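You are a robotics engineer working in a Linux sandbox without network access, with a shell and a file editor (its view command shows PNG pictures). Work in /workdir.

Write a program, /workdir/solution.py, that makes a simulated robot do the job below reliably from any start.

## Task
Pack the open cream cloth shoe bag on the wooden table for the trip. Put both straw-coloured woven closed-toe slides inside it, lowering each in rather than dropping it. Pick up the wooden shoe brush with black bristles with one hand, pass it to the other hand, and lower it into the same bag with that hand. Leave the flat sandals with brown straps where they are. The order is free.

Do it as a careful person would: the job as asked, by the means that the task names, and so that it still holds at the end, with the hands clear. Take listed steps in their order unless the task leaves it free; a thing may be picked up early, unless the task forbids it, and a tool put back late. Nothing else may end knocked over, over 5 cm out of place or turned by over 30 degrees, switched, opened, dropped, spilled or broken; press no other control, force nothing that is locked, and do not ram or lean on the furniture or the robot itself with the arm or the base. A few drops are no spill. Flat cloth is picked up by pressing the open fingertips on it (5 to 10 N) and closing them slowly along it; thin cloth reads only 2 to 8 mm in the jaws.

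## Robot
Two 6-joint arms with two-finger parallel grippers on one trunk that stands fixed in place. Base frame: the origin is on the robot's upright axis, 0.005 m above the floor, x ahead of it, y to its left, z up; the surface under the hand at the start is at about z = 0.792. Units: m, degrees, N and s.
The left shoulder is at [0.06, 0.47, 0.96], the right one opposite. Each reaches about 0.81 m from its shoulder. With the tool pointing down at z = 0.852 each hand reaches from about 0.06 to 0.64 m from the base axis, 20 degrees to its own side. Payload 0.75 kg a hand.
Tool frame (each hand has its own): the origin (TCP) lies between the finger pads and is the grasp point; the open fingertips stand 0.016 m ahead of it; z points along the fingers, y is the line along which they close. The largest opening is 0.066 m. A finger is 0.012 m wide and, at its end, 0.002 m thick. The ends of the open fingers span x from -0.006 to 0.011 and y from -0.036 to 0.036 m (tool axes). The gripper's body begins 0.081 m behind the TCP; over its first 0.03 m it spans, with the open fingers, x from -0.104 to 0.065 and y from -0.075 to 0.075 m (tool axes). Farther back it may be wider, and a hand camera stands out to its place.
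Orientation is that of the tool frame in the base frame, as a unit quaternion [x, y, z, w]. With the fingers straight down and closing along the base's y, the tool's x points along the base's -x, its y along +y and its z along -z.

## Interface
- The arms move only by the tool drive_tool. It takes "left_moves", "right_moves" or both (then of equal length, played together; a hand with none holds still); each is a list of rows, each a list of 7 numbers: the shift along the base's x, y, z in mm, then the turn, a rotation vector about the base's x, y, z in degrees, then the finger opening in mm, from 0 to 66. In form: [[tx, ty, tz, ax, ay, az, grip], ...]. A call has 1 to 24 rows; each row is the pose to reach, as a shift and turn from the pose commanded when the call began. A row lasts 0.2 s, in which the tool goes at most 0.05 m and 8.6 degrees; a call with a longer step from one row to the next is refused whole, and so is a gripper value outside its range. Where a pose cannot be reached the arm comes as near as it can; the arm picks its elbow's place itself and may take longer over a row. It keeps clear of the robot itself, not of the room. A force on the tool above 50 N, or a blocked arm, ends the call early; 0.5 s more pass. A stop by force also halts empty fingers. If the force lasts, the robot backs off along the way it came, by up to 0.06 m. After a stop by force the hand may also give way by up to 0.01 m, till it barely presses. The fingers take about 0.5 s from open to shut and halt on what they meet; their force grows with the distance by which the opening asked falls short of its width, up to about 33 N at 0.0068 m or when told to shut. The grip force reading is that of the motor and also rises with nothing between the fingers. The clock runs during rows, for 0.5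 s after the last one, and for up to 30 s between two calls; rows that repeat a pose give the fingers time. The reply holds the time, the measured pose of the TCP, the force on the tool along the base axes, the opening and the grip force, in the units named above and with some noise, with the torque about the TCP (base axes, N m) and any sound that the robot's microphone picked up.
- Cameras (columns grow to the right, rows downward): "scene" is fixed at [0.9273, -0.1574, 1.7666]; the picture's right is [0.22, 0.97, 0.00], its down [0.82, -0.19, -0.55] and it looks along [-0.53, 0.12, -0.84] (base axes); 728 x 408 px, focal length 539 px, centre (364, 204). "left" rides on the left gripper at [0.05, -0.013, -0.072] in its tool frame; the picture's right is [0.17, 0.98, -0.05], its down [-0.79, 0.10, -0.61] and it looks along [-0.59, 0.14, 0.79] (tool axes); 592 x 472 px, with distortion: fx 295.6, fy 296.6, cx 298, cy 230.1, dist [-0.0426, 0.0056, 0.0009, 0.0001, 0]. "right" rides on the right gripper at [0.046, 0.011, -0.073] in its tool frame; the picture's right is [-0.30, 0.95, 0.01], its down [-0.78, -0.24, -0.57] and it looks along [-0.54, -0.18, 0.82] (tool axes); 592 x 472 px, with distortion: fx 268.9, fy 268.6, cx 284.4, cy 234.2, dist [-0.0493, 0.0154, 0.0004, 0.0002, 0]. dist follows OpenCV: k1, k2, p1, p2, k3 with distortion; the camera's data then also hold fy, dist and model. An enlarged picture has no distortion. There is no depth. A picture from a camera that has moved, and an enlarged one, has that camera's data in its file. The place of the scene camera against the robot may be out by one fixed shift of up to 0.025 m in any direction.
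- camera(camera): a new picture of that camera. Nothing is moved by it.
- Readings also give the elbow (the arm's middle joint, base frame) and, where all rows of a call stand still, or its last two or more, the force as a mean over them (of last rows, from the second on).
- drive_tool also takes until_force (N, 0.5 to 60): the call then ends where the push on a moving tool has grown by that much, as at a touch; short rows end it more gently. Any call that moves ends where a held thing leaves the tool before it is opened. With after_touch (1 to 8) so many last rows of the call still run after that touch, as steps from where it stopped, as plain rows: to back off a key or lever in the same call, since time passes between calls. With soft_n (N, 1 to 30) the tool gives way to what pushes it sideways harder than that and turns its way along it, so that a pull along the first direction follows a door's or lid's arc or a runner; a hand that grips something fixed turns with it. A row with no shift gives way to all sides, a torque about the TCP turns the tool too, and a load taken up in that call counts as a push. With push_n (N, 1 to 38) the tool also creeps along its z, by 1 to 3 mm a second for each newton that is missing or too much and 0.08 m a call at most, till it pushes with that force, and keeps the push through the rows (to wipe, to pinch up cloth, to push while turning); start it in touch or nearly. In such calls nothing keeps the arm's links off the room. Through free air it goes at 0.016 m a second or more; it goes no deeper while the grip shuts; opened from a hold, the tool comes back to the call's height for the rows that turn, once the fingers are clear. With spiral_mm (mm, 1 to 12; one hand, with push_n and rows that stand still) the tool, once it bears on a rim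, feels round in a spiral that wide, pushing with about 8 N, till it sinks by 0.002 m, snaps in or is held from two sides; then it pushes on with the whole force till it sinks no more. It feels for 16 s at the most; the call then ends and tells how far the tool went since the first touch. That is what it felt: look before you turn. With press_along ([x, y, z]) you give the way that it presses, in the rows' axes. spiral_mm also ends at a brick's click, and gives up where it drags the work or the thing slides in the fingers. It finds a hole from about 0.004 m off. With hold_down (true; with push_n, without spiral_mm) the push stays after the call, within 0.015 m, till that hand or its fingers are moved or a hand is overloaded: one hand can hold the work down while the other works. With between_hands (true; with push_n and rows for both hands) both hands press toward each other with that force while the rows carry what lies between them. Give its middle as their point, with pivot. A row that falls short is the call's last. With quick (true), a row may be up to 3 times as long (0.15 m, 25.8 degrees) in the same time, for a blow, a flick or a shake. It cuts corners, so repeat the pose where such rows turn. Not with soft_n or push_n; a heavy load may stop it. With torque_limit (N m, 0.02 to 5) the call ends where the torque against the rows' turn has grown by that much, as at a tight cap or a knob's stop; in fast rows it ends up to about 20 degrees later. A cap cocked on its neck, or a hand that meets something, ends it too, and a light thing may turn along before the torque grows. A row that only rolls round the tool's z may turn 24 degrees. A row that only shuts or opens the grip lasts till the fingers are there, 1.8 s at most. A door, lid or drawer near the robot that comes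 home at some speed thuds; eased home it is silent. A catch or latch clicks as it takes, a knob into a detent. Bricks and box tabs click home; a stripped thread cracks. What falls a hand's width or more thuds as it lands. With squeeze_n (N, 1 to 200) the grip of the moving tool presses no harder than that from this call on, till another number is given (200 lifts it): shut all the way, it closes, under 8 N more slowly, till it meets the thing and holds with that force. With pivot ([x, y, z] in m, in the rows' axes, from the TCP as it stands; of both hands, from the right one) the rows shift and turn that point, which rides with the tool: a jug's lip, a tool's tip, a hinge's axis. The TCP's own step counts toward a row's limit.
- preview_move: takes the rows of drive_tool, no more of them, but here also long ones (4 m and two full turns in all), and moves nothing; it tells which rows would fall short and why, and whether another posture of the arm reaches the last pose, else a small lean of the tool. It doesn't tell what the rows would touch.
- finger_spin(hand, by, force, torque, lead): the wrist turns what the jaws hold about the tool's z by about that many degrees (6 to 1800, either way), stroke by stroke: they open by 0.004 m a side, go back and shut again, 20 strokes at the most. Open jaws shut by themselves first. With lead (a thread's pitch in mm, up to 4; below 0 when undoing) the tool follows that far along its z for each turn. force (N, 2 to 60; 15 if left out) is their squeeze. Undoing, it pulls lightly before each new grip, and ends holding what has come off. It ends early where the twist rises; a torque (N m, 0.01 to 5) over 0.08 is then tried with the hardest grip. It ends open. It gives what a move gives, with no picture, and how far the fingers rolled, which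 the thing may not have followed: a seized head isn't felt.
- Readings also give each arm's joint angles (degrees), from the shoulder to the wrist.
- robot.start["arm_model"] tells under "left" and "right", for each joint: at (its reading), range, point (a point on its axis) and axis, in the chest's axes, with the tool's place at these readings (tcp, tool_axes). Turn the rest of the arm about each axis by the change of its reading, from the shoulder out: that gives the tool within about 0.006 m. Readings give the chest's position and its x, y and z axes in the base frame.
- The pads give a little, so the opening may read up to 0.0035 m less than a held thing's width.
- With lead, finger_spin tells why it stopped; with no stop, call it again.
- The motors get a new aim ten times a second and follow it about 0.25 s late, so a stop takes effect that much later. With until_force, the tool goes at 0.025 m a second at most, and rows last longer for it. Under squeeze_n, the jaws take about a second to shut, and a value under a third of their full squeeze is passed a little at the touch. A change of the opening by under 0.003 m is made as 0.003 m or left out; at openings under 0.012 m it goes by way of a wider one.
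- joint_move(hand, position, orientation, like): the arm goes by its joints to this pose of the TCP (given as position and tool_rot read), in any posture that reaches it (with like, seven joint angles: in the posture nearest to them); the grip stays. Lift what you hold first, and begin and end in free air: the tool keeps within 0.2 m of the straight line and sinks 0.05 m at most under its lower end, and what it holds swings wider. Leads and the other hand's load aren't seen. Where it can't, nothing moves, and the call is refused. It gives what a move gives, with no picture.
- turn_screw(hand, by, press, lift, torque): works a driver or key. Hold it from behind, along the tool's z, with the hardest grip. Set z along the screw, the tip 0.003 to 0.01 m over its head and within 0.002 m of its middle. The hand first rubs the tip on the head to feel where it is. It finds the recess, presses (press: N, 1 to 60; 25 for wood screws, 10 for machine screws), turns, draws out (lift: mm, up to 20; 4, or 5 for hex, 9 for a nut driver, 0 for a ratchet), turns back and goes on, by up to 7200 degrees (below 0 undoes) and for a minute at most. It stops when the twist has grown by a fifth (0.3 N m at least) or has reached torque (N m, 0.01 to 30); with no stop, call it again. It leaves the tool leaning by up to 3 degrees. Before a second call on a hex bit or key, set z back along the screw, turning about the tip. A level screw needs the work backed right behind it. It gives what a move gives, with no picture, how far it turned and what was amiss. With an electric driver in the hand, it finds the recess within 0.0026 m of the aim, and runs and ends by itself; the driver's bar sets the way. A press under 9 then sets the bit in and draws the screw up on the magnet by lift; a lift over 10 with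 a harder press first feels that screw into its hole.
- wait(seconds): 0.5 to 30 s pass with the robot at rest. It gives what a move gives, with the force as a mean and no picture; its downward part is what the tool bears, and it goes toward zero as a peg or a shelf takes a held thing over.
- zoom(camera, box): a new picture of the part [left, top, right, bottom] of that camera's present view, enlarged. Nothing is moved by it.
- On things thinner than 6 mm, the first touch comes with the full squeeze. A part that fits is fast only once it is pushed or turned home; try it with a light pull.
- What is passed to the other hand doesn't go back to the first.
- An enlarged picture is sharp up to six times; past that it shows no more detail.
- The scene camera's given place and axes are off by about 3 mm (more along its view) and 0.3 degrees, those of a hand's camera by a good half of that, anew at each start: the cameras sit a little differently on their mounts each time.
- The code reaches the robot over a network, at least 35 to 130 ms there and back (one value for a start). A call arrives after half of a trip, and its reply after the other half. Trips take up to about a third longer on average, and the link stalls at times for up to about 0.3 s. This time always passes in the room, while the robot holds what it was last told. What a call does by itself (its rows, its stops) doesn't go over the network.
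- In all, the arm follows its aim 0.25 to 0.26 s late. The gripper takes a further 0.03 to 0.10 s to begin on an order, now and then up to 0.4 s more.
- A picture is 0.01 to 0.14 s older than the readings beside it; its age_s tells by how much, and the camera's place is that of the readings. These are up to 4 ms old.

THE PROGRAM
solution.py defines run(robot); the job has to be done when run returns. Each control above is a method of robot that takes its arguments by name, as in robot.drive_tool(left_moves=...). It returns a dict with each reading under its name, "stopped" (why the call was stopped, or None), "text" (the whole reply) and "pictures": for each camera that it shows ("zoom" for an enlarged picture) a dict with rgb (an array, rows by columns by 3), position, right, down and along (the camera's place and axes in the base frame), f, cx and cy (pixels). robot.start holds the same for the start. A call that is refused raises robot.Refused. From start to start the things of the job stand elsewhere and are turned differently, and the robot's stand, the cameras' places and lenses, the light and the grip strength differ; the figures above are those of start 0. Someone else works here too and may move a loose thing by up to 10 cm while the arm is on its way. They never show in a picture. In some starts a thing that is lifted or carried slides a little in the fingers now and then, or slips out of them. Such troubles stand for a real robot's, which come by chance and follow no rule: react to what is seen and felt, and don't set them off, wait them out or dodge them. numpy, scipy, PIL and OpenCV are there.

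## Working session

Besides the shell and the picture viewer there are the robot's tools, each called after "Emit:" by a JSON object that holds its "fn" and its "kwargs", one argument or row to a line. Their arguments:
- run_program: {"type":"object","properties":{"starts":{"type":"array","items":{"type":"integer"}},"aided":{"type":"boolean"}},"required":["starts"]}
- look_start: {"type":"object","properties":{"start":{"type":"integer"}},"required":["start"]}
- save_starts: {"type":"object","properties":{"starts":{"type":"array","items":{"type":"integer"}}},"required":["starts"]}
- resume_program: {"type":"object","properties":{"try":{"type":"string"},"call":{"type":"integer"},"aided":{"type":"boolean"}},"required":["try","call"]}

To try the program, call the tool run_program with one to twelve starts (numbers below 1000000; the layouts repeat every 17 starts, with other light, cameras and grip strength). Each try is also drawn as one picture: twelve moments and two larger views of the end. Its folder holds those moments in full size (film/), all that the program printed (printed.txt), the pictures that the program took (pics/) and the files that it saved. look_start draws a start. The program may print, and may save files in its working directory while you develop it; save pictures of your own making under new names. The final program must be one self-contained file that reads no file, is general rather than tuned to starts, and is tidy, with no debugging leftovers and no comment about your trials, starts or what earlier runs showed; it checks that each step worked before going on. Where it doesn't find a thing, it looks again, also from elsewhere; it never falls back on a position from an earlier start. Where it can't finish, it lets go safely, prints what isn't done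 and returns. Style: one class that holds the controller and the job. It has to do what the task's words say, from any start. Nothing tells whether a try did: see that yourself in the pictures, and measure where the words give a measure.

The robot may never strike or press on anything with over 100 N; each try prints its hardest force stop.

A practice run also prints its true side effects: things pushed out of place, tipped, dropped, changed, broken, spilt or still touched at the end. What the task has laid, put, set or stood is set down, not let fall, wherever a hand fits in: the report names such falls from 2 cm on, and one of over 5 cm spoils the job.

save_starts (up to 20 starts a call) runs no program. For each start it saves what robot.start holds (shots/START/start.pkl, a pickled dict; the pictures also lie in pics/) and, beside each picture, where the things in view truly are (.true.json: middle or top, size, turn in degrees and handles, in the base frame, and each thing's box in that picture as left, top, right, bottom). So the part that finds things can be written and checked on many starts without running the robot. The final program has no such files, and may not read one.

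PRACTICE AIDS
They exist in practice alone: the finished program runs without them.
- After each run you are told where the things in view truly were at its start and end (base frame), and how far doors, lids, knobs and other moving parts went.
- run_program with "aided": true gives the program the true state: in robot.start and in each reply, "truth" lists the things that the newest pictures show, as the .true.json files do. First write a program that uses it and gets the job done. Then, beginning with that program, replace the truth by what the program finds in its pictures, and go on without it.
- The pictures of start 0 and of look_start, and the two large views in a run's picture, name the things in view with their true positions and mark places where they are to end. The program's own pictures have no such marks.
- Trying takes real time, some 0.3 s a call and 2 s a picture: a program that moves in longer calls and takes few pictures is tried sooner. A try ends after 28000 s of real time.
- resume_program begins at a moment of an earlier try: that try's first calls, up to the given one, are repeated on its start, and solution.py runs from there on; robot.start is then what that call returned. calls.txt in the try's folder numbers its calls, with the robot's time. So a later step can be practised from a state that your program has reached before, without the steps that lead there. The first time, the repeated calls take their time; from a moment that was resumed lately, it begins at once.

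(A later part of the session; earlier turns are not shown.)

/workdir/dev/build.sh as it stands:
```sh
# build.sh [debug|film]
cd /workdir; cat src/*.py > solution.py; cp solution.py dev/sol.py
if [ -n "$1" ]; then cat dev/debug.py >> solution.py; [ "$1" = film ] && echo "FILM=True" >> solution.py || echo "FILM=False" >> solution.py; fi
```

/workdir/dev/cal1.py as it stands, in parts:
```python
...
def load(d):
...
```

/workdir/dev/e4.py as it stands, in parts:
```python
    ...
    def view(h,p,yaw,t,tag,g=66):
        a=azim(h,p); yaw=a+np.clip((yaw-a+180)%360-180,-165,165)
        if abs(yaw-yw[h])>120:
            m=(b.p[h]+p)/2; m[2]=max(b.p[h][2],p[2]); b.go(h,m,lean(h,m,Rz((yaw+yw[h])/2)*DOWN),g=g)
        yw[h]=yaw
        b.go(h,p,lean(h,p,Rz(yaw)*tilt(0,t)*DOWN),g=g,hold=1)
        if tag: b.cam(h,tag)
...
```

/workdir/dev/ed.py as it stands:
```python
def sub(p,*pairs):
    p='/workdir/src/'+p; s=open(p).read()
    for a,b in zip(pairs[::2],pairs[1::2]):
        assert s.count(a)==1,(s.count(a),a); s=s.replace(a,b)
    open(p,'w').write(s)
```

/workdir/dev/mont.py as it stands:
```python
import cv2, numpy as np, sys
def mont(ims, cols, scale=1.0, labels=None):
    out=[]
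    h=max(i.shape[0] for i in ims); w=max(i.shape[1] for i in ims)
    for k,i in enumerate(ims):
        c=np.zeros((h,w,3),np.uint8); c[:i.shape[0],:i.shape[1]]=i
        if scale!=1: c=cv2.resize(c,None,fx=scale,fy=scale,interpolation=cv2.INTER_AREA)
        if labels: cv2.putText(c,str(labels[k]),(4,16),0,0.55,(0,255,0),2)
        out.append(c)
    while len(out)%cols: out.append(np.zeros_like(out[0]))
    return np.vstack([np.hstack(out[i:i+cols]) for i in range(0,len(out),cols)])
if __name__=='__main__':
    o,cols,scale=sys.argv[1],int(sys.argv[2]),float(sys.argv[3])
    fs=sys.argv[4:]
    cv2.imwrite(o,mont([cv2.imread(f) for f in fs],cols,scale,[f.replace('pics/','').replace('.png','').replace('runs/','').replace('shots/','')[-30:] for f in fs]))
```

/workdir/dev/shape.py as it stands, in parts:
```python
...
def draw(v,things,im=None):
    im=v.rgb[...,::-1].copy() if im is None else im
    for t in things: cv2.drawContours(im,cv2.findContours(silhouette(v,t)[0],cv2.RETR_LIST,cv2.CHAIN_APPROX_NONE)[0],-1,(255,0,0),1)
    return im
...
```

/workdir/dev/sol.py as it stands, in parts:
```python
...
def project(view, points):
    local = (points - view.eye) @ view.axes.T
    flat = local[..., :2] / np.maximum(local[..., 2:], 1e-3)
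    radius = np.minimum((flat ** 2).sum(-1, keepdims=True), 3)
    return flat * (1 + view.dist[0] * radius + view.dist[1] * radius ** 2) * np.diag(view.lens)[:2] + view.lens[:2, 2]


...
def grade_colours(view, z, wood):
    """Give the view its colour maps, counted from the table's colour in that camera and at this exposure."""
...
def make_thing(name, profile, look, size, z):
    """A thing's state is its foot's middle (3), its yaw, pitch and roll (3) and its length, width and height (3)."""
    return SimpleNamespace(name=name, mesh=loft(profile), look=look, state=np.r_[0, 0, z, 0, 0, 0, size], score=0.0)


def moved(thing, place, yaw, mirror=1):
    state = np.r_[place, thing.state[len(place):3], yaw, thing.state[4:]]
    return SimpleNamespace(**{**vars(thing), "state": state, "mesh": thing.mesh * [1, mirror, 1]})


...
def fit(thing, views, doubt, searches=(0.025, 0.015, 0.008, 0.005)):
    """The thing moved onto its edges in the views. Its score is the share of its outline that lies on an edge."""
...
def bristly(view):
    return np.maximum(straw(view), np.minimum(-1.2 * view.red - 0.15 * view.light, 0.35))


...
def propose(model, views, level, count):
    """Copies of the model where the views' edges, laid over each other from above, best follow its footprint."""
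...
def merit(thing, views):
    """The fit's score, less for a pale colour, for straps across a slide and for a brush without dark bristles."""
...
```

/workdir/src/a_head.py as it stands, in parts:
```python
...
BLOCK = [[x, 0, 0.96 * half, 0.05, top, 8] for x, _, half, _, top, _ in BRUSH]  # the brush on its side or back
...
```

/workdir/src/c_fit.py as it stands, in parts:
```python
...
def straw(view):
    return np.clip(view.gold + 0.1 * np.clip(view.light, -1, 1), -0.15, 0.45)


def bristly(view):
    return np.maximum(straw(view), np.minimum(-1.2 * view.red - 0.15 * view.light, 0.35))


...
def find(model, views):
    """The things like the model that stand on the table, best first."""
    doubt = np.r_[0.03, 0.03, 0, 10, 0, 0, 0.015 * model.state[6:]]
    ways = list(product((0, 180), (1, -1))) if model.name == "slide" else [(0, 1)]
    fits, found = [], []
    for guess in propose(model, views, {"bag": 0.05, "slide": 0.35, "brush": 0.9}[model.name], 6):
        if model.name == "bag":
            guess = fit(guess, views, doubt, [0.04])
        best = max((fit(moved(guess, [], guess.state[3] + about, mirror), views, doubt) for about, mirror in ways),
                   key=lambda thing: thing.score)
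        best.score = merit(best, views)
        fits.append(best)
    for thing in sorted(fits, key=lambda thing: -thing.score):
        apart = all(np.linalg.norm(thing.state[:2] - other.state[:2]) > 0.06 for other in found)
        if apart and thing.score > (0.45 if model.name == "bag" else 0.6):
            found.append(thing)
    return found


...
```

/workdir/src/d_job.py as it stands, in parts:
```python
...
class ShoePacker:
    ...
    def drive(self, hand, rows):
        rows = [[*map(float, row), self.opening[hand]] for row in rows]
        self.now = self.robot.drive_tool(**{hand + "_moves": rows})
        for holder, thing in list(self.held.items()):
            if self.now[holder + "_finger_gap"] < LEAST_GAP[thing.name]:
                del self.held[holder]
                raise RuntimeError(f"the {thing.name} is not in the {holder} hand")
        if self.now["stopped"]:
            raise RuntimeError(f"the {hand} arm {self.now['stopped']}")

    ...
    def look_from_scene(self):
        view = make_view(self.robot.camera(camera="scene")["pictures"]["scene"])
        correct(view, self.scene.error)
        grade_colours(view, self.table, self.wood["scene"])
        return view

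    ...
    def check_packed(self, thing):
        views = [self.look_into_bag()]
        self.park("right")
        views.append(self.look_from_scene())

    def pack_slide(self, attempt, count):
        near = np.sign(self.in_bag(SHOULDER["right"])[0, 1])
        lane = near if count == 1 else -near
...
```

```bash
cd /workdir/dev && cat cal1.py | head -20; cat > d11.py <<'E'
from shape import *
import time
ims=[]
for d,n in (('016_start1',9),('011_start1',9)):
    R=pickle.load(open('/workdir/runs/'+d+'/views.pkl','rb')); z=R['table']; V=R['views']
    k=[i for i,v in enumerate(V) if v.name=='scene'][-1]; V=V[k:]
    for v in V: grade_colours(v,z,v.wood)
    t=V[0].T['shoe brush']; print(d,t,len(V))
    m=make_thing('brush',BLOCK,bristly,np.multiply((0.149, 0.045, 0.042),z/.8),z)
    g=moved(m,t['centre'][:2],t['yaw'])
    for nv in (3,5,9):
        vs=V[:nv]
        f=fit(g,vs,np.r_[0.03, 0.03, 0, 10, 0, 0, 0.015 * m.state[6:]]); print(nv,f.state.round(3),f.score,merit(f,vs))
        print('   prop',[p.state[[0,1,3]].round(2).tolist() for p in propose(m,vs,.9,6)])
    for v in V:
        if v.name=='right': continue
        u=project(v,g.state[:3]); 
        ims+=[cv2.resize(cv2.getRectSubPix(x,(130,130),tuple(map(float,u))),(260,260)) for x in (v.rgb[...,::-1].copy(),draw(v,[f],cv2.cvtColor(np.uint8((bristly(v)+.15)*400),cv2.COLOR_GRAY2BGR)))]
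cv2.imwrite('/tmp/a.jpg',mont(ims,6,1))
E
python d11.py
```

```text
import pickle,glob,os,time,sys
from sol import *
def load(d):
    L=pickle.load(open(f'{d}/log.pkl','rb')); out=[]; T={}; rd=None
    for tag,o in L:
        for t in o.get('truth',[]): T[t['name']]=t
        if 'time_s' in o: rd=o
        for n,p in o['pictures'].items():
            if n in('left','right'):
                tcp=np.array(rd[n+'_position']); v=make_view(p,tcp); v.rot=Rotation.from_quat(rd[n+'_tool_rot']); hide_fingers(v,tcp,v.rot,rd[n+'_finger_gap'])
            else: v=make_view(p)
            v.name=n; v.tag=tag; v.T=dict(T); out.append(v)
    return out
if __name__=='__main__':
  for d in sorted(glob.glob('/workdir/runs/00[89]_*')):
    vs=load(d); zt=vs[0].T['shoe brush']['foot_top_z'][0]; t0=time.time()
    z=min(vs[1].pivot[2],vs[2].pivot[2])-0.3+np.random.choice([-.02,.02])
    W={n:np.median(np.concatenate([table_samples(v,z,.5) for v in vs if v.name==n and v.tag in('','survey','scene')]),0) for n in('scene','left','right')}; W['zoom']=W['scene']
    for v in vs: grade_colours(v,z,W[v.name])
    sc=[v for v in vs if v.name=='scene'][-1]; sc.grain=grain(sc,z)
016_start1 {'name': 'shoe brush', 'centre': [0.444, 0.156, 0.759], 'size': [0.135, 0.041, 0.039], 'yaw': 179.0, 'tilt': 179, 'foot_top_z': [0.739, 0.779]} 9
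3 [4.45000e-01 1.50000e-01 7.45000e-01 1.78765e+02 0.00000e+00 0.00000e+00
 1.38000e-01 4.10000e-02 3.90000e-02] 0.47641942 0.47641942
   prop [[0.9, 0.18, 0.0], [0.89, -0.44, 124.0], [0.6, -0.21, 92.0], [0.87, -0.37, 88.0], [0.52, -0.38, 16.0], [0.87, -0.3, 84.0]]
5 [4.42000e-01 1.53000e-01 7.45000e-01 1.79736e+02 0.00000e+00 0.00000e+00
 1.35000e-01 4.00000e-02 4.00000e-02] 0.48982352 0.48982352
   prop [[0.52, -0.38, 16.0], [0.51, -0.5, 168.0], [0.6, -0.2, 88.0], [0.6, -0.16, 88.0], [0.58, -0.38, 172.0], [0.89, -0.44, 108.0]]
9 [4.44000e-01 1.51000e-01 7.45000e-01 1.77378e+02 0.00000e+00 0.00000e+00
 1.38000e-01 3.90000e-02 3.90000e-02] 0.49868307 0.49868307
   prop [[0.7, -0.52, 44.0], [0.59, -0.5, 172.0], [0.5, -0.39, 8.0], [0.58, -0.38, 172.0], [0.6, -0.18, 92.0], [0.52, -0.5, 176.0]]
011_start1 {'name': 'shoe brush', 'centre': [0.42, 0.327, 0.758], 'size': [0.135, 0.041, 0.039], 'yaw': -123.0, 'tilt': 180, 'foot_top_z': [0.739, 0.777]} 9
3 [ 4.12000e-01  3.19000e-01  7.45000e-01 -1.23375e+02  0.00000e+00
  0.00000e+00  1.32000e-01  4.10000e-02  3.80000e-02] 0.7234973 0.7234973
   prop [[0.88, -0.45, 124.0], [0.9, 0.18, 4.0], [0.86, -0.38, 92.0], [0.71, -0.26, 4.0], [0.87, -0.3, 84.0], [0.42, 0.31, 56.0]]
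5 [ 4.13000e-01  3.19000e-01  7.45000e-01 -1.23183e+02  0.00000e+00
  0.00000e+00  1.32000e-01  3.80000e-02  3.90000e-02] 0.853468 0.853468
   prop [[0.52, -0.38, 16.0], [0.52, -0.5, 164.0], [0.4, 0.32, 56.0], [0.89, -0.45, 124.0], [0.59, -0.12, 80.0], [0.87, -0.3, 96.0]]
9 [ 4.14000e-01  3.19000e-01  7.45000e-01 -1.23022e+02  0.00000e+00
  0.00000e+00  1.30000e-01  3.70000e-02  3.90000e-02] 0.8349647 0.8349647
   prop [[0.7, -0.52, 44.0], [0.58, -0.5, 172.0], [0.57, -0.38, 172.0], [0.5, -0.39, 8.0], [0.77, -0.52, 136.0], [0.41, 0.31, 60.0]]
```

View /tmp/a.jpg

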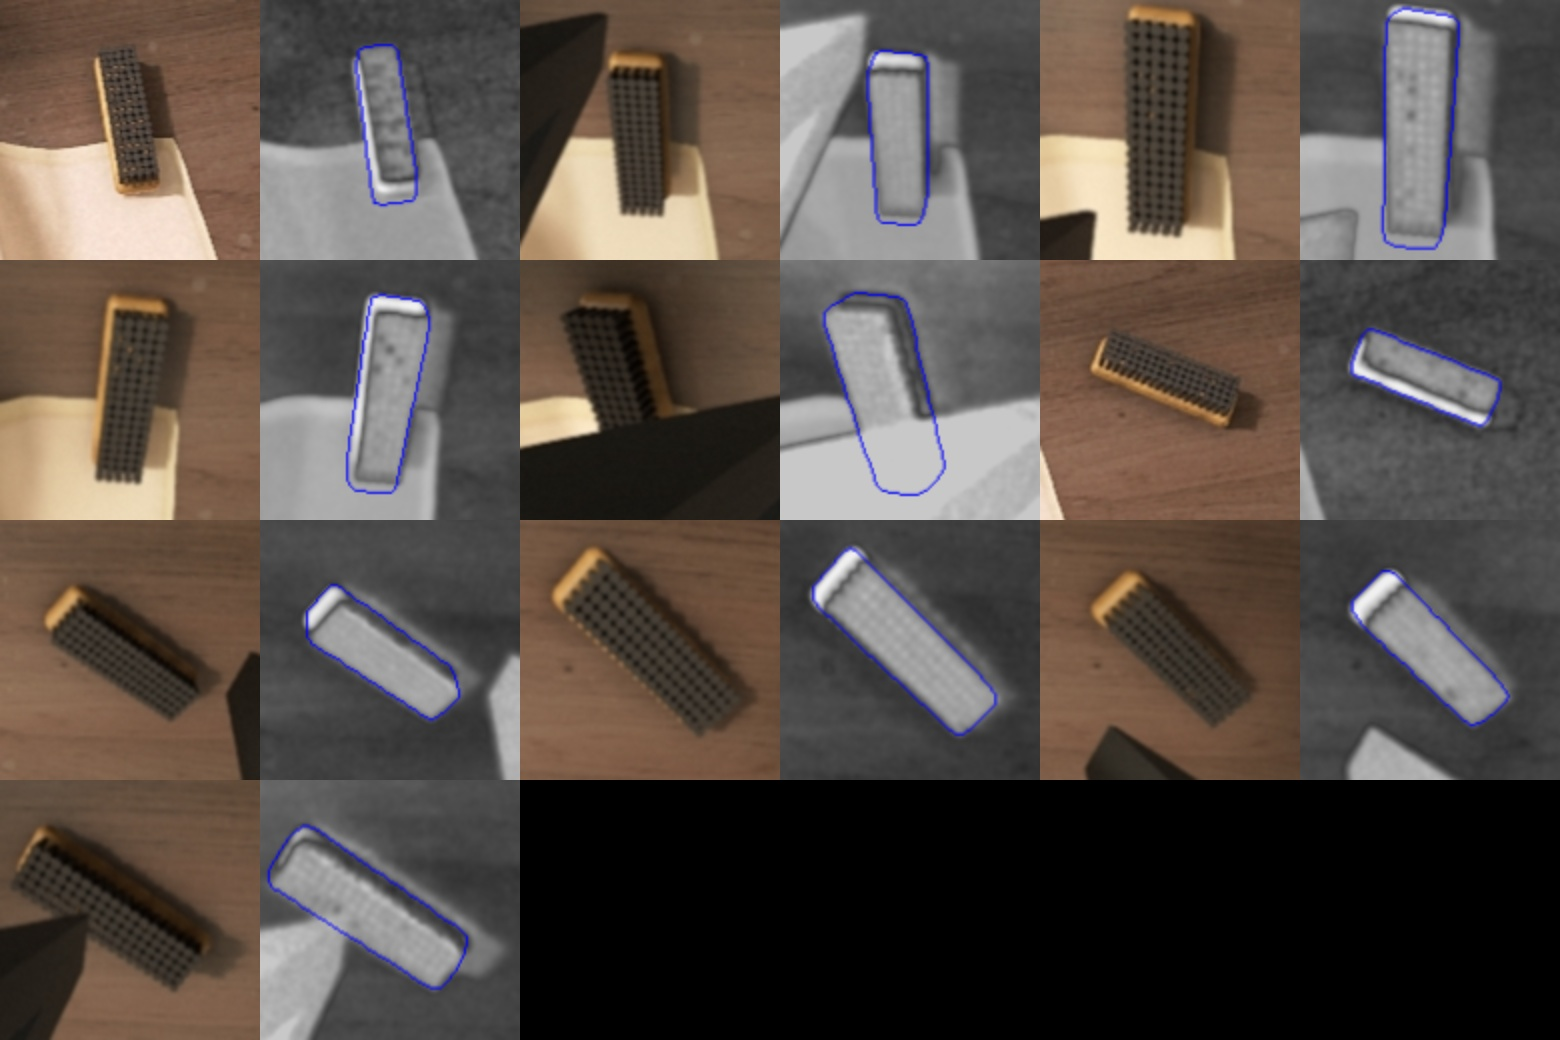

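```bash
cd /workdir/dev && python - <<'E'
from ed import sub
sub('c_fit.py',"    return np.maximum(straw(view), np.minimum(-1.2 * view.red - 0.15 * view.light, 0.35))",
"    return np.clip(np.maximum(view.yellow, -1.3 * view.red - 0.5 * np.maximum(view.light, -0.15)), 0, 0.3)")
E
sh build.sh film; sed -i 's/^import time/np.set_printoptions(suppress=True,linewidth=200)/' d11.py; python d11.py
```

```text
016_start1 {'name': 'shoe brush', 'centre': [0.444, 0.156, 0.759], 'size': [0.135, 0.041, 0.039], 'yaw': 179.0, 'tilt': 179, 'foot_top_z': [0.739, 0.779]} 9
3 [  0.435   0.151   0.745 181.15    0.      0.      0.134   0.041   0.039] 0.6681978 0.6681978
   prop [[0.61, -0.2, 68.0], [0.44, 0.15, 0.0], [0.9, -0.46, 132.0], [0.86, -0.3, 92.0], [0.86, -0.38, 92.0], [0.8, -0.05, 100.0]]
5 [  0.437   0.153   0.745 180.096   0.      0.      0.129   0.04    0.039] 0.8261421 0.8261421
   prop [[0.44, 0.15, 0.0], [0.6, 0.72, 0.0], [0.62, -0.18, 68.0], [0.87, -0.3, 92.0], [0.56, 0.72, 0.0], [0.64, 0.72, 0.0]]
9 [  0.437   0.152   0.745 180.03    0.      0.      0.128   0.04    0.039] 0.84137106 0.84137106
   prop [[0.44, 0.15, 0.0], [0.62, -0.18, 68.0], [0.87, -0.3, 92.0], [0.92, -0.64, 108.0], [0.92, -0.57, 12.0], [0.92, -0.69, 84.0]]
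011_start1 {'name': 'shoe brush', 'centre': [0.42, 0.327, 0.758], 'size': [0.135, 0.041, 0.039], 'yaw': -123.0, 'tilt': 180, 'foot_top_z': [0.739, 0.777]} 9
3 [   0.413    0.318    0.745 -123.229    0.       0.       0.134    0.04     0.039] 0.91784203 0.91784203
   prop [[0.89, -0.46, 132.0], [0.86, -0.3, 92.0], [0.86, -0.38, 92.0], [0.42, 0.32, 56.0], [0.8, -0.05, 100.0], [0.61, -0.17, 68.0]]
5 [   0.413    0.318    0.745 -123.19     0.       0.       0.133    0.039    0.039] 0.9082675 0.9082675
   prop [[0.4, 0.32, 56.0], [0.61, 0.71, 0.0], [0.9, -0.46, 132.0], [0.87, -0.3, 92.0], [0.61, -0.15, 80.0], [0.65, 0.72, 0.0]]
9 [   0.414    0.319    0.745 -123.136    0.       0.       0.132    0.039    0.039] 0.893082 0.893082
   prop [[0.4, 0.32, 56.0], [0.92, -0.57, 12.0], [0.87, -0.3, 92.0], [0.87, -0.38, 92.0], [0.87, -0.44, 92.0], [0.61, -0.17, 68.0]]
```

View /tmp/a.jpg

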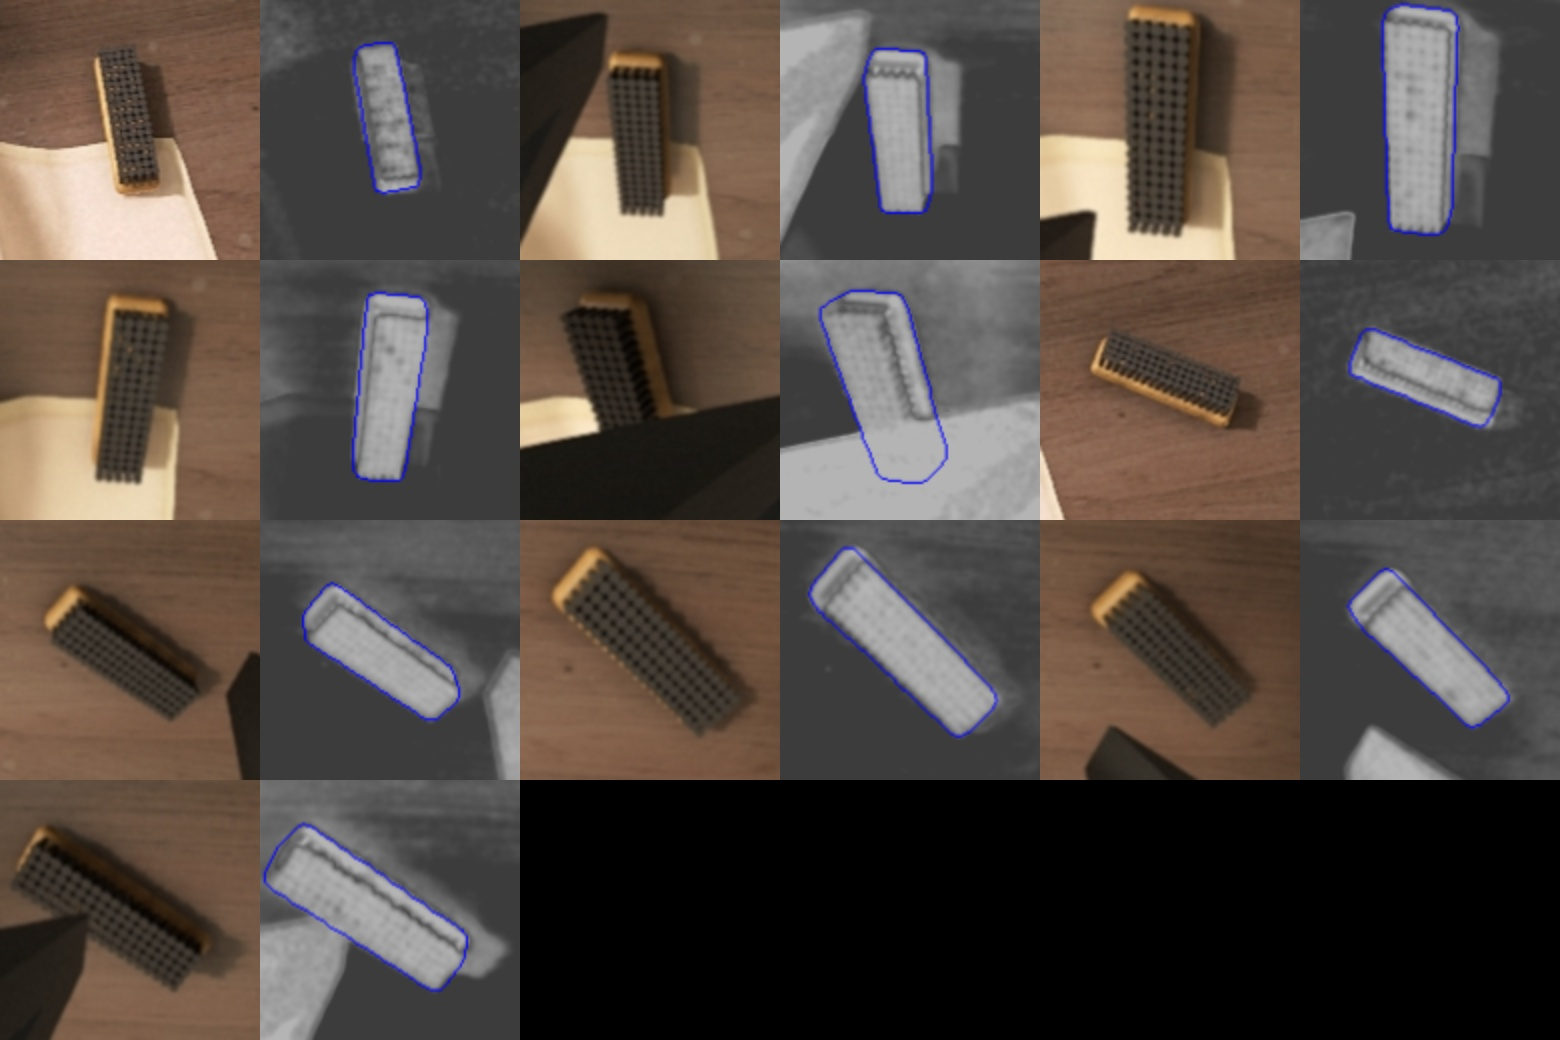

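```bash
cd /workdir/dev && cat > d12.py <<'E'
from shape import *
np.set_printoptions(suppress=True,linewidth=200)
ims=[]
for d in sorted(glob.glob('/workdir/runs/016_*')):
    R=pickle.load(open(d+'/views.pkl','rb')); z=R['table']; V=R['views']; bag=R['bag']
    V=[v for v in V if v.name=='right' and np.linalg.norm(v.pivot-bag[:3]-[-.13,-.01,.29])<.04]
    print(d,len(V))
    for v in V[:1]+V[-1:]:
        grade_colours(v,z,v.wood)
        g=lambda a: cv2.cvtColor(np.uint8(np.clip(a,0,1)*255),cv2.COLOR_GRAY2BGR)[:300,:480]
        ims+=[v.rgb[:300,:480,::-1],g((view_y:=v.yellow)*1.5+.5),g(straw(v)*2)]
cv2.imwrite('/tmp/a.jpg',mont(ims,3,.7))
E
python d12.py
```

```text
/workdir/runs/016_start1 3
/workdir/runs/016_start8 4
/workdir/runs/016_start9 4
```

View /tmp/a.jpg

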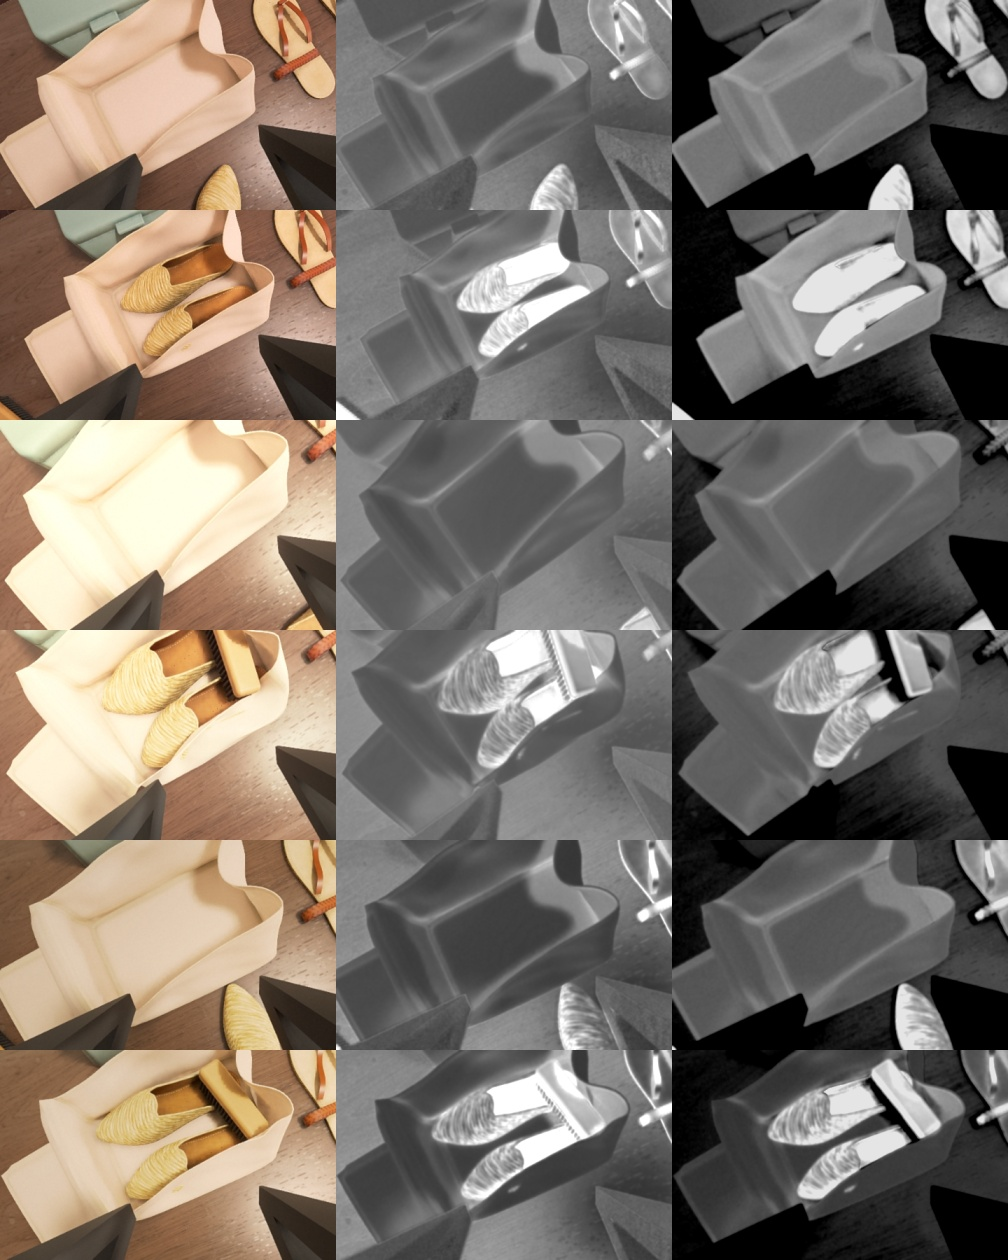

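```bash
cd /workdir/dev && python - <<'E'
from ed import sub
sub('c_fit.py','"brush": 0.9}[model.name], 6):','"brush": 0.9}[model.name], 10):')
sub('d_job.py','''        self.now = self.robot.drive_tool(**{hand + "_moves": rows})
''','''        self.now = self.robot.drive_tool(**{hand + "_moves": rows})
        if self.now["stopped"]:
            self.lead[hand] = np.zeros(3)
''',
'''        views.append(self.look_from_scene())

    def pack_slide''','''        views.append(self.look_from_scene())
        return fit(thing, views, (0.02, 0.02, 0.01, 10, 10, 20, 0, 0, 0))

    def pack_slide''')
E
sh build.sh debug
```

```text
(no output)
```

Emit:
{"fn": "run_program", "kwargs": {
  "starts": [2,3,4,5,6,7,10,11,12,13,15,16],
  "aided": true
}}

```text
start 2: the program ran to its end; ended at 366 s after 185 calls; force stops 1, the hardest at 50 N; side effects: slide l on the floor; slide l was dropped, not set down; slide l lies mostly off the cloth; shoe brush lies mostly off the cloth; picture: runs/017_start2/film.png
truly, at the start (base frame, m): left woven slide middle [0.428, -0.164, 0.747], turned -60.0 degrees; shoe bag middle [0.622, -0.063, 0.751]; right woven slide middle [0.335, 0.173, 0.747], turned 57.0 degrees; shoe brush middle [0.534, 0.323, 0.739], turned -7.0 degrees; lid middle [0.644, 0.473, 0.854], turned -127.0 degrees; deodorant can middle [0.644, 0.473, 0.791], turned -127.0 degrees
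truly, at the end (base frame, m): left woven slide middle [-0.008, -0.321, 0.033], turned -7.0 degrees; shoe bag middle [0.626, -0.072, 0.751]; right woven slide middle [0.58, -0.172, 0.747], turned 95.0 degrees; shoe brush middle [0.356, 0.004, 0.739], turned -89.0 degrees
truly, parts that move: wash case lid turns from 0 (shut) to 110 (open) degrees: -0 at the start, -0 to -0 on the way, -0 at the end; parcel scale tare button slides from 0 (shut) to 2 (open) mm: -0 at the start, -0 to -0 on the way, -0 at the end
packing the brush: the brush is not in the left hand
packing the brush: the brush is no longer where it was
packing the brush: the brush is no longer where it was
packing the brush: the right arm stopped in row 3 (right hand): the force on the tool passed its limit at 50 N (the readings are from after the stop); the commanded pose is now the measured one
Not done: packing the brush

start 3: the program ran to its end; ended at 411 s after 196 calls; force stops 0; side effects: none; picture: runs/017_start3/film.png
truly, at the start (base frame, m): left woven slide middle [0.353, -0.303, 0.828], turned -118.0 degrees; shoe bag middle [0.658, -0.066, 0.83]; right woven slide middle [0.415, 0.229, 0.828], turned 101.0 degrees; shoe brush middle [0.693, 0.325, 0.816], turned 43.0 degrees
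truly, at the end (base frame, m): left woven slide middle [0.707, -0.164, 0.828], turned 81.0 degrees; shoe bag middle [0.654, -0.066, 0.829]; right woven slide middle [0.599, -0.16, 0.828], turned 86.0 degrees; shoe brush middle [0.656, -0.251, 0.841], turned -8.0 degrees
truly, parts that move: wash case lid turns from 0 (shut) to 110 (open) degrees: -0 at the start, -0 to -0 on the way, -0 at the end
packing the brush: the brush is no longer where it was

start 4: the program ran to its end; ended at 307 s after 155 calls; force stops 0; side effects: none; picture: runs/017_start4/film.png
truly, at the start (base frame, m): left woven slide middle [0.361, -0.293, 0.836], turned 75.0 degrees; shoe bag middle [0.67, -0.12, 0.841]; right woven slide middle [0.386, 0.129, 0.836], turned 97.0 degrees; shoe brush middle [0.61, 0.278, 0.827], turned -133.0 degrees
truly, at the end (base frame, m): left woven slide middle [0.723, -0.223, 0.837], turned 88.0 degrees; shoe bag middle [0.669, -0.123, 0.84]; right woven slide middle [0.624, -0.224, 0.837], turned 89.0 degrees; shoe brush middle [0.681, -0.311, 0.85], turned 176.0 degrees; lid middle [0.528, 0.497, 1.029], turned 43.0 degrees; lid middle [0.444, -0.572, 0.958], turned -112.0 degrees
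truly, parts that move: wash case lid turns from 0 (shut) to 110 (open) degrees: -0 at the start, -0 to -0 on the way, -0 at the end

start 5: the program ran to its end; ended at 278 s after 138 calls; force stops 0; side effects: none; picture: runs/017_start5/film.png
truly, at the start (base frame, m): left woven slide middle [0.341, -0.243, 0.844], turned -106.0 degrees; shoe bag middle [0.647, -0.193, 0.85]; right woven slide middle [0.397, 0.11, 0.844], turned 43.0 degrees; shoe brush middle [0.627, 0.229, 0.837], turned -66.0 degrees
truly, at the end (base frame, m): left woven slide middle [0.687, -0.296, 0.845], turned 86.0 degrees; shoe bag middle [0.65, -0.197, 0.849]; right woven slide middle [0.59, -0.291, 0.845], turned 86.0 degrees; shoe brush middle [0.651, -0.379, 0.863], turned 164.0 degrees
truly, parts that move: wash case lid turns from 0 (shut) to 110 (open) degrees: -0 at the start, -0 to -0 on the way, -0 at the end

start 6: the program ran to its end; ended at 272 s after 136 calls; force stops 0; side effects: none; picture: runs/017_start6/film.png
truly, at the start (base frame, m): left woven slide middle [0.388, -0.499, 0.844], turned 82.0 degrees; shoe bag middle [0.659, -0.367, 0.85]; right woven slide middle [0.319, -0.122, 0.844], turned 81.0 degrees; shoe brush middle [0.533, 0.053, 0.834], turned 166.0 degrees
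truly, at the end (base frame, m): left woven slide middle [0.605, -0.466, 0.845], turned 86.0 degrees; shoe bag middle [0.661, -0.37, 0.85]; right woven slide middle [0.7, -0.473, 0.845], turned 85.0 degrees; shoe brush middle [0.649, -0.562, 0.856], turned -9.0 degrees
truly, parts that move: wash case lid turns from 0 (shut) to 110 (open) degrees: -0 at the start, -0 to -0 on the way, -0 at the end

start 7: the program ran to its end; ended at 337 s after 174 calls; force stops 1, the hardest at 50 N; side effects: none; picture: runs/017_start7/film.png
truly, at the start (base frame, m): left woven slide middle [0.33, -0.062, 0.75], turned 173.0 degrees; shoe bag middle [0.578, -0.029, 0.752]; right woven slide middle [0.229, 0.146, 0.75], turned 94.0 degrees; shoe brush middle [0.454, 0.355, 0.738], turned -63.0 degrees
truly, at the end (base frame, m): left woven slide middle [0.537, -0.108, 0.755], turned 100.0 degrees; shoe bag middle [0.588, -0.011, 0.738]; right woven slide middle [0.62, -0.112, 0.751], turned 94.0 degrees; shoe brush middle [0.59, -0.195, 0.763], turned 173.0 degrees
truly, parts that move: wash case lid turns from 0 (shut) to 110 (open) degrees: -0 at the start, -0 to -0 on the way, -0 at the end
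packing the first slide: the slide is not in the right hand
packing the first slide: the right arm stopped in row 3 (right hand): the force on the tool passed its limit at 50 N (the readings are from after the stop) (hand on the other arm); the commanded pose is now the measured one

start 10: the program ran to its end; ended at 417 s after 203 calls; force stops 0; side effects: shoe brush lies mostly off the cloth; picture: runs/017_start10/film.png
truly, at the start (base frame, m): left woven slide middle [0.33, -0.329, 0.763], turned 93.0 degrees; shoe bag middle [0.596, -0.085, 0.768]; right woven slide middle [0.336, 0.225, 0.763], turned -99.0 degrees; shoe brush middle [0.542, 0.28, 0.754], turned 79.0 degrees
truly, at the end (base frame, m): left woven slide middle [0.638, -0.184, 0.763], turned 86.0 degrees; shoe bag middle [0.597, -0.086, 0.768]; right woven slide middle [0.551, -0.175, 0.763], turned 86.0 degrees; shoe brush middle [0.322, 0.006, 0.754], turned 89.0 degrees
truly, parts that move: wash case lid turns from 0 (shut) to 110 (open) degrees: -0 at the start, -0 to -0 on the way, -0 at the end; parcel scale tare button slides from 0 (shut) to 2 (open) mm: -0 at the start, -0 to -0 on the way, -0 at the end
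packing the first slide: the slide has turned in the fingers
packing the brush: the brush is no longer where it was
packing the brush: the brush is no longer where it was
packing the brush: the brush is no longer where it was
packing the brush: the brush is no longer where it was
Not done: packing the brush

start 11: the program ran to its end; ended at 338 s after 178 calls; force stops 0; side effects: slide l lies mostly off the cloth; shoe brush lies mostly off the cloth; picture: runs/017_start11/film.png
truly, at the start (base frame, m): left woven slide middle [0.394, -0.445, 0.838], turned -102.0 degrees; shoe bag middle [0.678, -0.135, 0.843]; right woven slide middle [0.402, -0.045, 0.838], turned 147.0 degrees; shoe brush middle [0.682, 0.268, 0.828], turned 47.0 degrees
truly, at the end (base frame, m): left woven slide middle [0.394, -0.445, 0.838], turned -102.0 degrees; shoe bag middle [0.68, -0.134, 0.843]; right woven slide middle [0.718, -0.232, 0.838], turned 91.0 degrees; shoe brush middle [0.352, 0.007, 0.828], turned 90.0 degrees
truly, parts that move: wash case lid turns from 0 (shut) to 110 (open) degrees: -0 at the start, -0 to -0 on the way, -0 at the end
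packing the second slide: the slide is no longer where it was
packing the second slide: the slide is no longer where it was
packing the second slide: the slide is no longer where it was
packing the second slide: the slide is no longer where it was
Not done: packing the second slide
packing the brush: the brush is not in the left hand
packing the brush: the brush is no longer where it was
packing the brush: the brush is no longer where it was
packing the brush: the brush is no longer where it was
Not done: packing the brush

start 12: the program ran to its end; ended at 311 s after 154 calls; force stops 0; side effects: none; picture: runs/017_start12/film.png
truly, at the start (base frame, m): left woven slide middle [0.378, -0.248, 0.832], turned 84.0 degrees; shoe bag middle [0.637, -0.119, 0.834]; right woven slide middle [0.337, 0.09, 0.832], turned 140.0 degrees; shoe brush middle [0.549, 0.322, 0.821], turned 89.0 degrees
truly, at the end (base frame, m): left woven slide middle [0.695, -0.215, 0.832], turned 91.0 degrees; shoe bag middle [0.638, -0.122, 0.834]; right woven slide middle [0.601, -0.217, 0.832], turned 92.0 degrees; shoe brush middle [0.677, -0.308, 0.845], turned -3.0 degrees
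truly, parts that move: wash case lid turns from 0 (shut) to 110 (open) degrees: -0 at the start, -0 to -0 on the way, -0 at the end

start 13: the program ran to its end; ended at 315 s after 151 calls; force stops 0; side effects: none; picture: runs/017_start13/film.png
truly, at the start (base frame, m): left woven slide middle [0.286, -0.295, 0.734], turned -94.0 degrees; shoe bag middle [0.532, -0.128, 0.738]; right woven slide middle [0.263, -0.006, 0.734], turned -95.0 degrees; shoe brush middle [0.417, 0.255, 0.726], turned 3.0 degrees; left sandal plait middle [0.462, -0.437, 0.718], its own corners [[0.454, -0.491, 0.717], [0.47, -0.491, 0.717], [0.47, -0.438, 0.717], [0.454, -0.438, 0.717]], 77% lying open; left sandal outer strap middle [0.525, -0.455, 0.719], its own corners [[0.563, -0.476, 0.727], [0.566, -0.468, 0.727], [0.486, -0.433, 0.716], [0.483, -0.441, 0.716]], 100% lying open; wash case lid middle [0.734, -0.228, 0.793], turned to -0.0 degrees (shut 0.0, open 110.0); left braided sandal middle [0.501, -0.466, 0.718], turned 0.0 degrees; shampoo bottle flip lid middle [0.521, 0.439, 0.892], turned to -0.0 degrees (shut 0.0, open 150.0); left sandal inner strap middle [0.523, -0.486, 0.729], its own corners [[0.565, -0.487, 0.727], [0.564, -0.479, 0.727], [0.484, -0.485, 0.716], [0.485, -0.493, 0.716]], 100% lying open; lid middle [0.622, 0.353, 0.79], turned -163.0 degrees
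truly, at the end (base frame, m): left woven slide middle [0.574, -0.214, 0.734], turned 87.0 degrees; shoe bag middle [0.532, -0.13, 0.737]; right woven slide middle [0.493, -0.212, 0.734], turned 86.0 degrees; shoe brush middle [0.541, -0.29, 0.747], turned 174.0 degrees; shampoo bottle flip lid middle [0.521, 0.439, 0.892], turned to -0.0 degrees (shut 0.0, open 150.0); left sandal plait middle [0.462, -0.437, 0.718], its own corners [[0.454, -0.491, 0.717], [0.47, -0.491, 0.717], [0.47, -0.438, 0.717], [0.454, -0.438, 0.717]], 77% lying open; shampoo bottle middle [0.521, 0.439, 0.797], turned -170.0 degrees
truly, parts that move: wash case lid turns from 0 (shut) to 110 (open) degrees: -0 at the start, -0 to -0 on the way, -0 at the end; shampoo bottle flip lid turns from 0 (shut) to 150 (open) degrees: -0 at the start, -0 to -0 on the way, -0 at the end
packing the first slide: the slide is no longer where it was

start 15: the program crashed; ended at 286 s after 142 calls; force stops 7, the hardest at 50 N; side effects: slide r is still touched; slide l lies mostly off the cloth; slide r lies mostly off the cloth; shoe brush lies mostly off the cloth; picture: runs/017_start15/film.png
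truly, at the start (base frame, m): left woven slide middle [0.297, -0.325, 0.82], turned -94.0 degrees; shoe bag middle [0.677, -0.18, 0.822]; right woven slide middle [0.403, -0.014, 0.82], turned -127.0 degrees; shoe brush middle [0.596, 0.25, 0.807], turned 146.0 degrees
truly, at the end (base frame, m): left woven slide middle [0.297, -0.325, 0.82], turned -94.0 degrees; shoe bag middle [0.677, -0.18, 0.822]; right woven slide middle [0.367, -0.022, 0.867], turned 109.0 degrees; shoe brush middle [0.596, 0.25, 0.807], turned 146.0 degrees
truly, parts that move: wash case lid turns from 0 (shut) to 110 (open) degrees: -0 at the start, -0 to -0 on the way, -0 at the end
 the measured one
Not done: packing the second slide
packing the brush: the right arm stopped in row 4 (right hand): the force on the tool passed its limit at 50 N (the readings are from after the stop); the commanded pose is now the measured one
packing the brush: the right arm stopped in row 3 (right hand): the force on the tool passed its limit at 50 N (the readings are from after the stop); the commanded pose is now the measured one
packing the brush: the right arm stopped in row 4 (right hand): the force on the tool passed its limit at 50 N (the readings are from after the stop); the commanded pose is now the measured one
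packing the brush: the right arm stopped in row 4 (right hand): the force on the tool passed its limit at 50 N (the readings are from after the stop); the commanded pose is now the measured one
Not done: packing the brush
Traceback (most recent call last):
  File "solution.py", line 922, in run
    try: job.run()
         ~~~~~~~^^
  File "solution.py", line 875, in run
    self.recover()
    ~~~~~~~~~~~~^^
  File "solution.py", line 904, in g
    r=f(self,*a,**k)
  File "solution.py", line 856, in recover
    self.lay_on_table(hand)
    ~~~~~~~~~~~~~~~~~^^^^^^
  File "solution.py", line 904, in g
    r=f(self,*a,**k)
  File "solution.py", line 724, in lay_on_table
    self.rise(hand, CARRY_HEIGHT)
    ~~~~~~~~~^^^^^^^^^^^^^^^^^^^^
  File "solution.py", line 554, in rise
    self.move(hand, np.r_[position[:2], self.table + height], pace=0.7)
    ~~~~~~~~~^^^^^^^^^^^^^^^^^^^^^^^^^^^^^^^^^^^^^^^^^^^^^^^^^^^^^^^^^^
  File "solution.py", line 904, in g
    r=f(self,*a,**k)
  File "solution.py", line 548, in move
    self.drive(hand, [np.r_[1000 * (aim[0] - aims[i][0]), (aim[1] * aims[i][1].inv()).as_rotvec(degrees=True)]
    ~~~~~~~~~~^^^^^^^^^^^^^^^^^^^^^^^^^^^^^^^^^^^^^^^^^^^^^^^^^^^^^^^^^^^^^^^^^^^^^^^^^^^^^^^^^^^^^^^^^^^^^^^^
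  File "solution.py", line 517, in drive
    raise RuntimeError(f"the {hand} arm {self.now['stopped']}")
RuntimeError: the right arm stopped in row 5 (right hand): the force on the tool passed its limit at 50 N (the readings are from after the stop); the commanded pose is now the measured one

start 16: the program ran to its end; ended at 320 s after 159 calls; force stops 0; side effects: none; picture: runs/017_start16/film.png
truly, at the start (base frame, m): left woven slide middle [0.453, -0.184, 0.833], turned 93.0 degrees; shoe bag middle [0.709, -0.13, 0.836]; right woven slide middle [0.333, -0.043, 0.833], turned 84.0 degrees; shoe brush middle [0.592, 0.24, 0.822], turned 67.0 degrees
truly, at the end (base frame, m): left woven slide middle [0.671, -0.23, 0.834], turned 94.0 degrees; shoe bag middle [0.708, -0.128, 0.836]; right woven slide middle [0.775, -0.216, 0.834], turned 91.0 degrees; shoe brush middle [0.744, -0.313, 0.846], turned 5.0 degrees
truly, parts that move: wash case lid turns from 0 (shut) to 110 (open) degrees: -0 at the start, -0 to -0 on the way, -0 at the end
```

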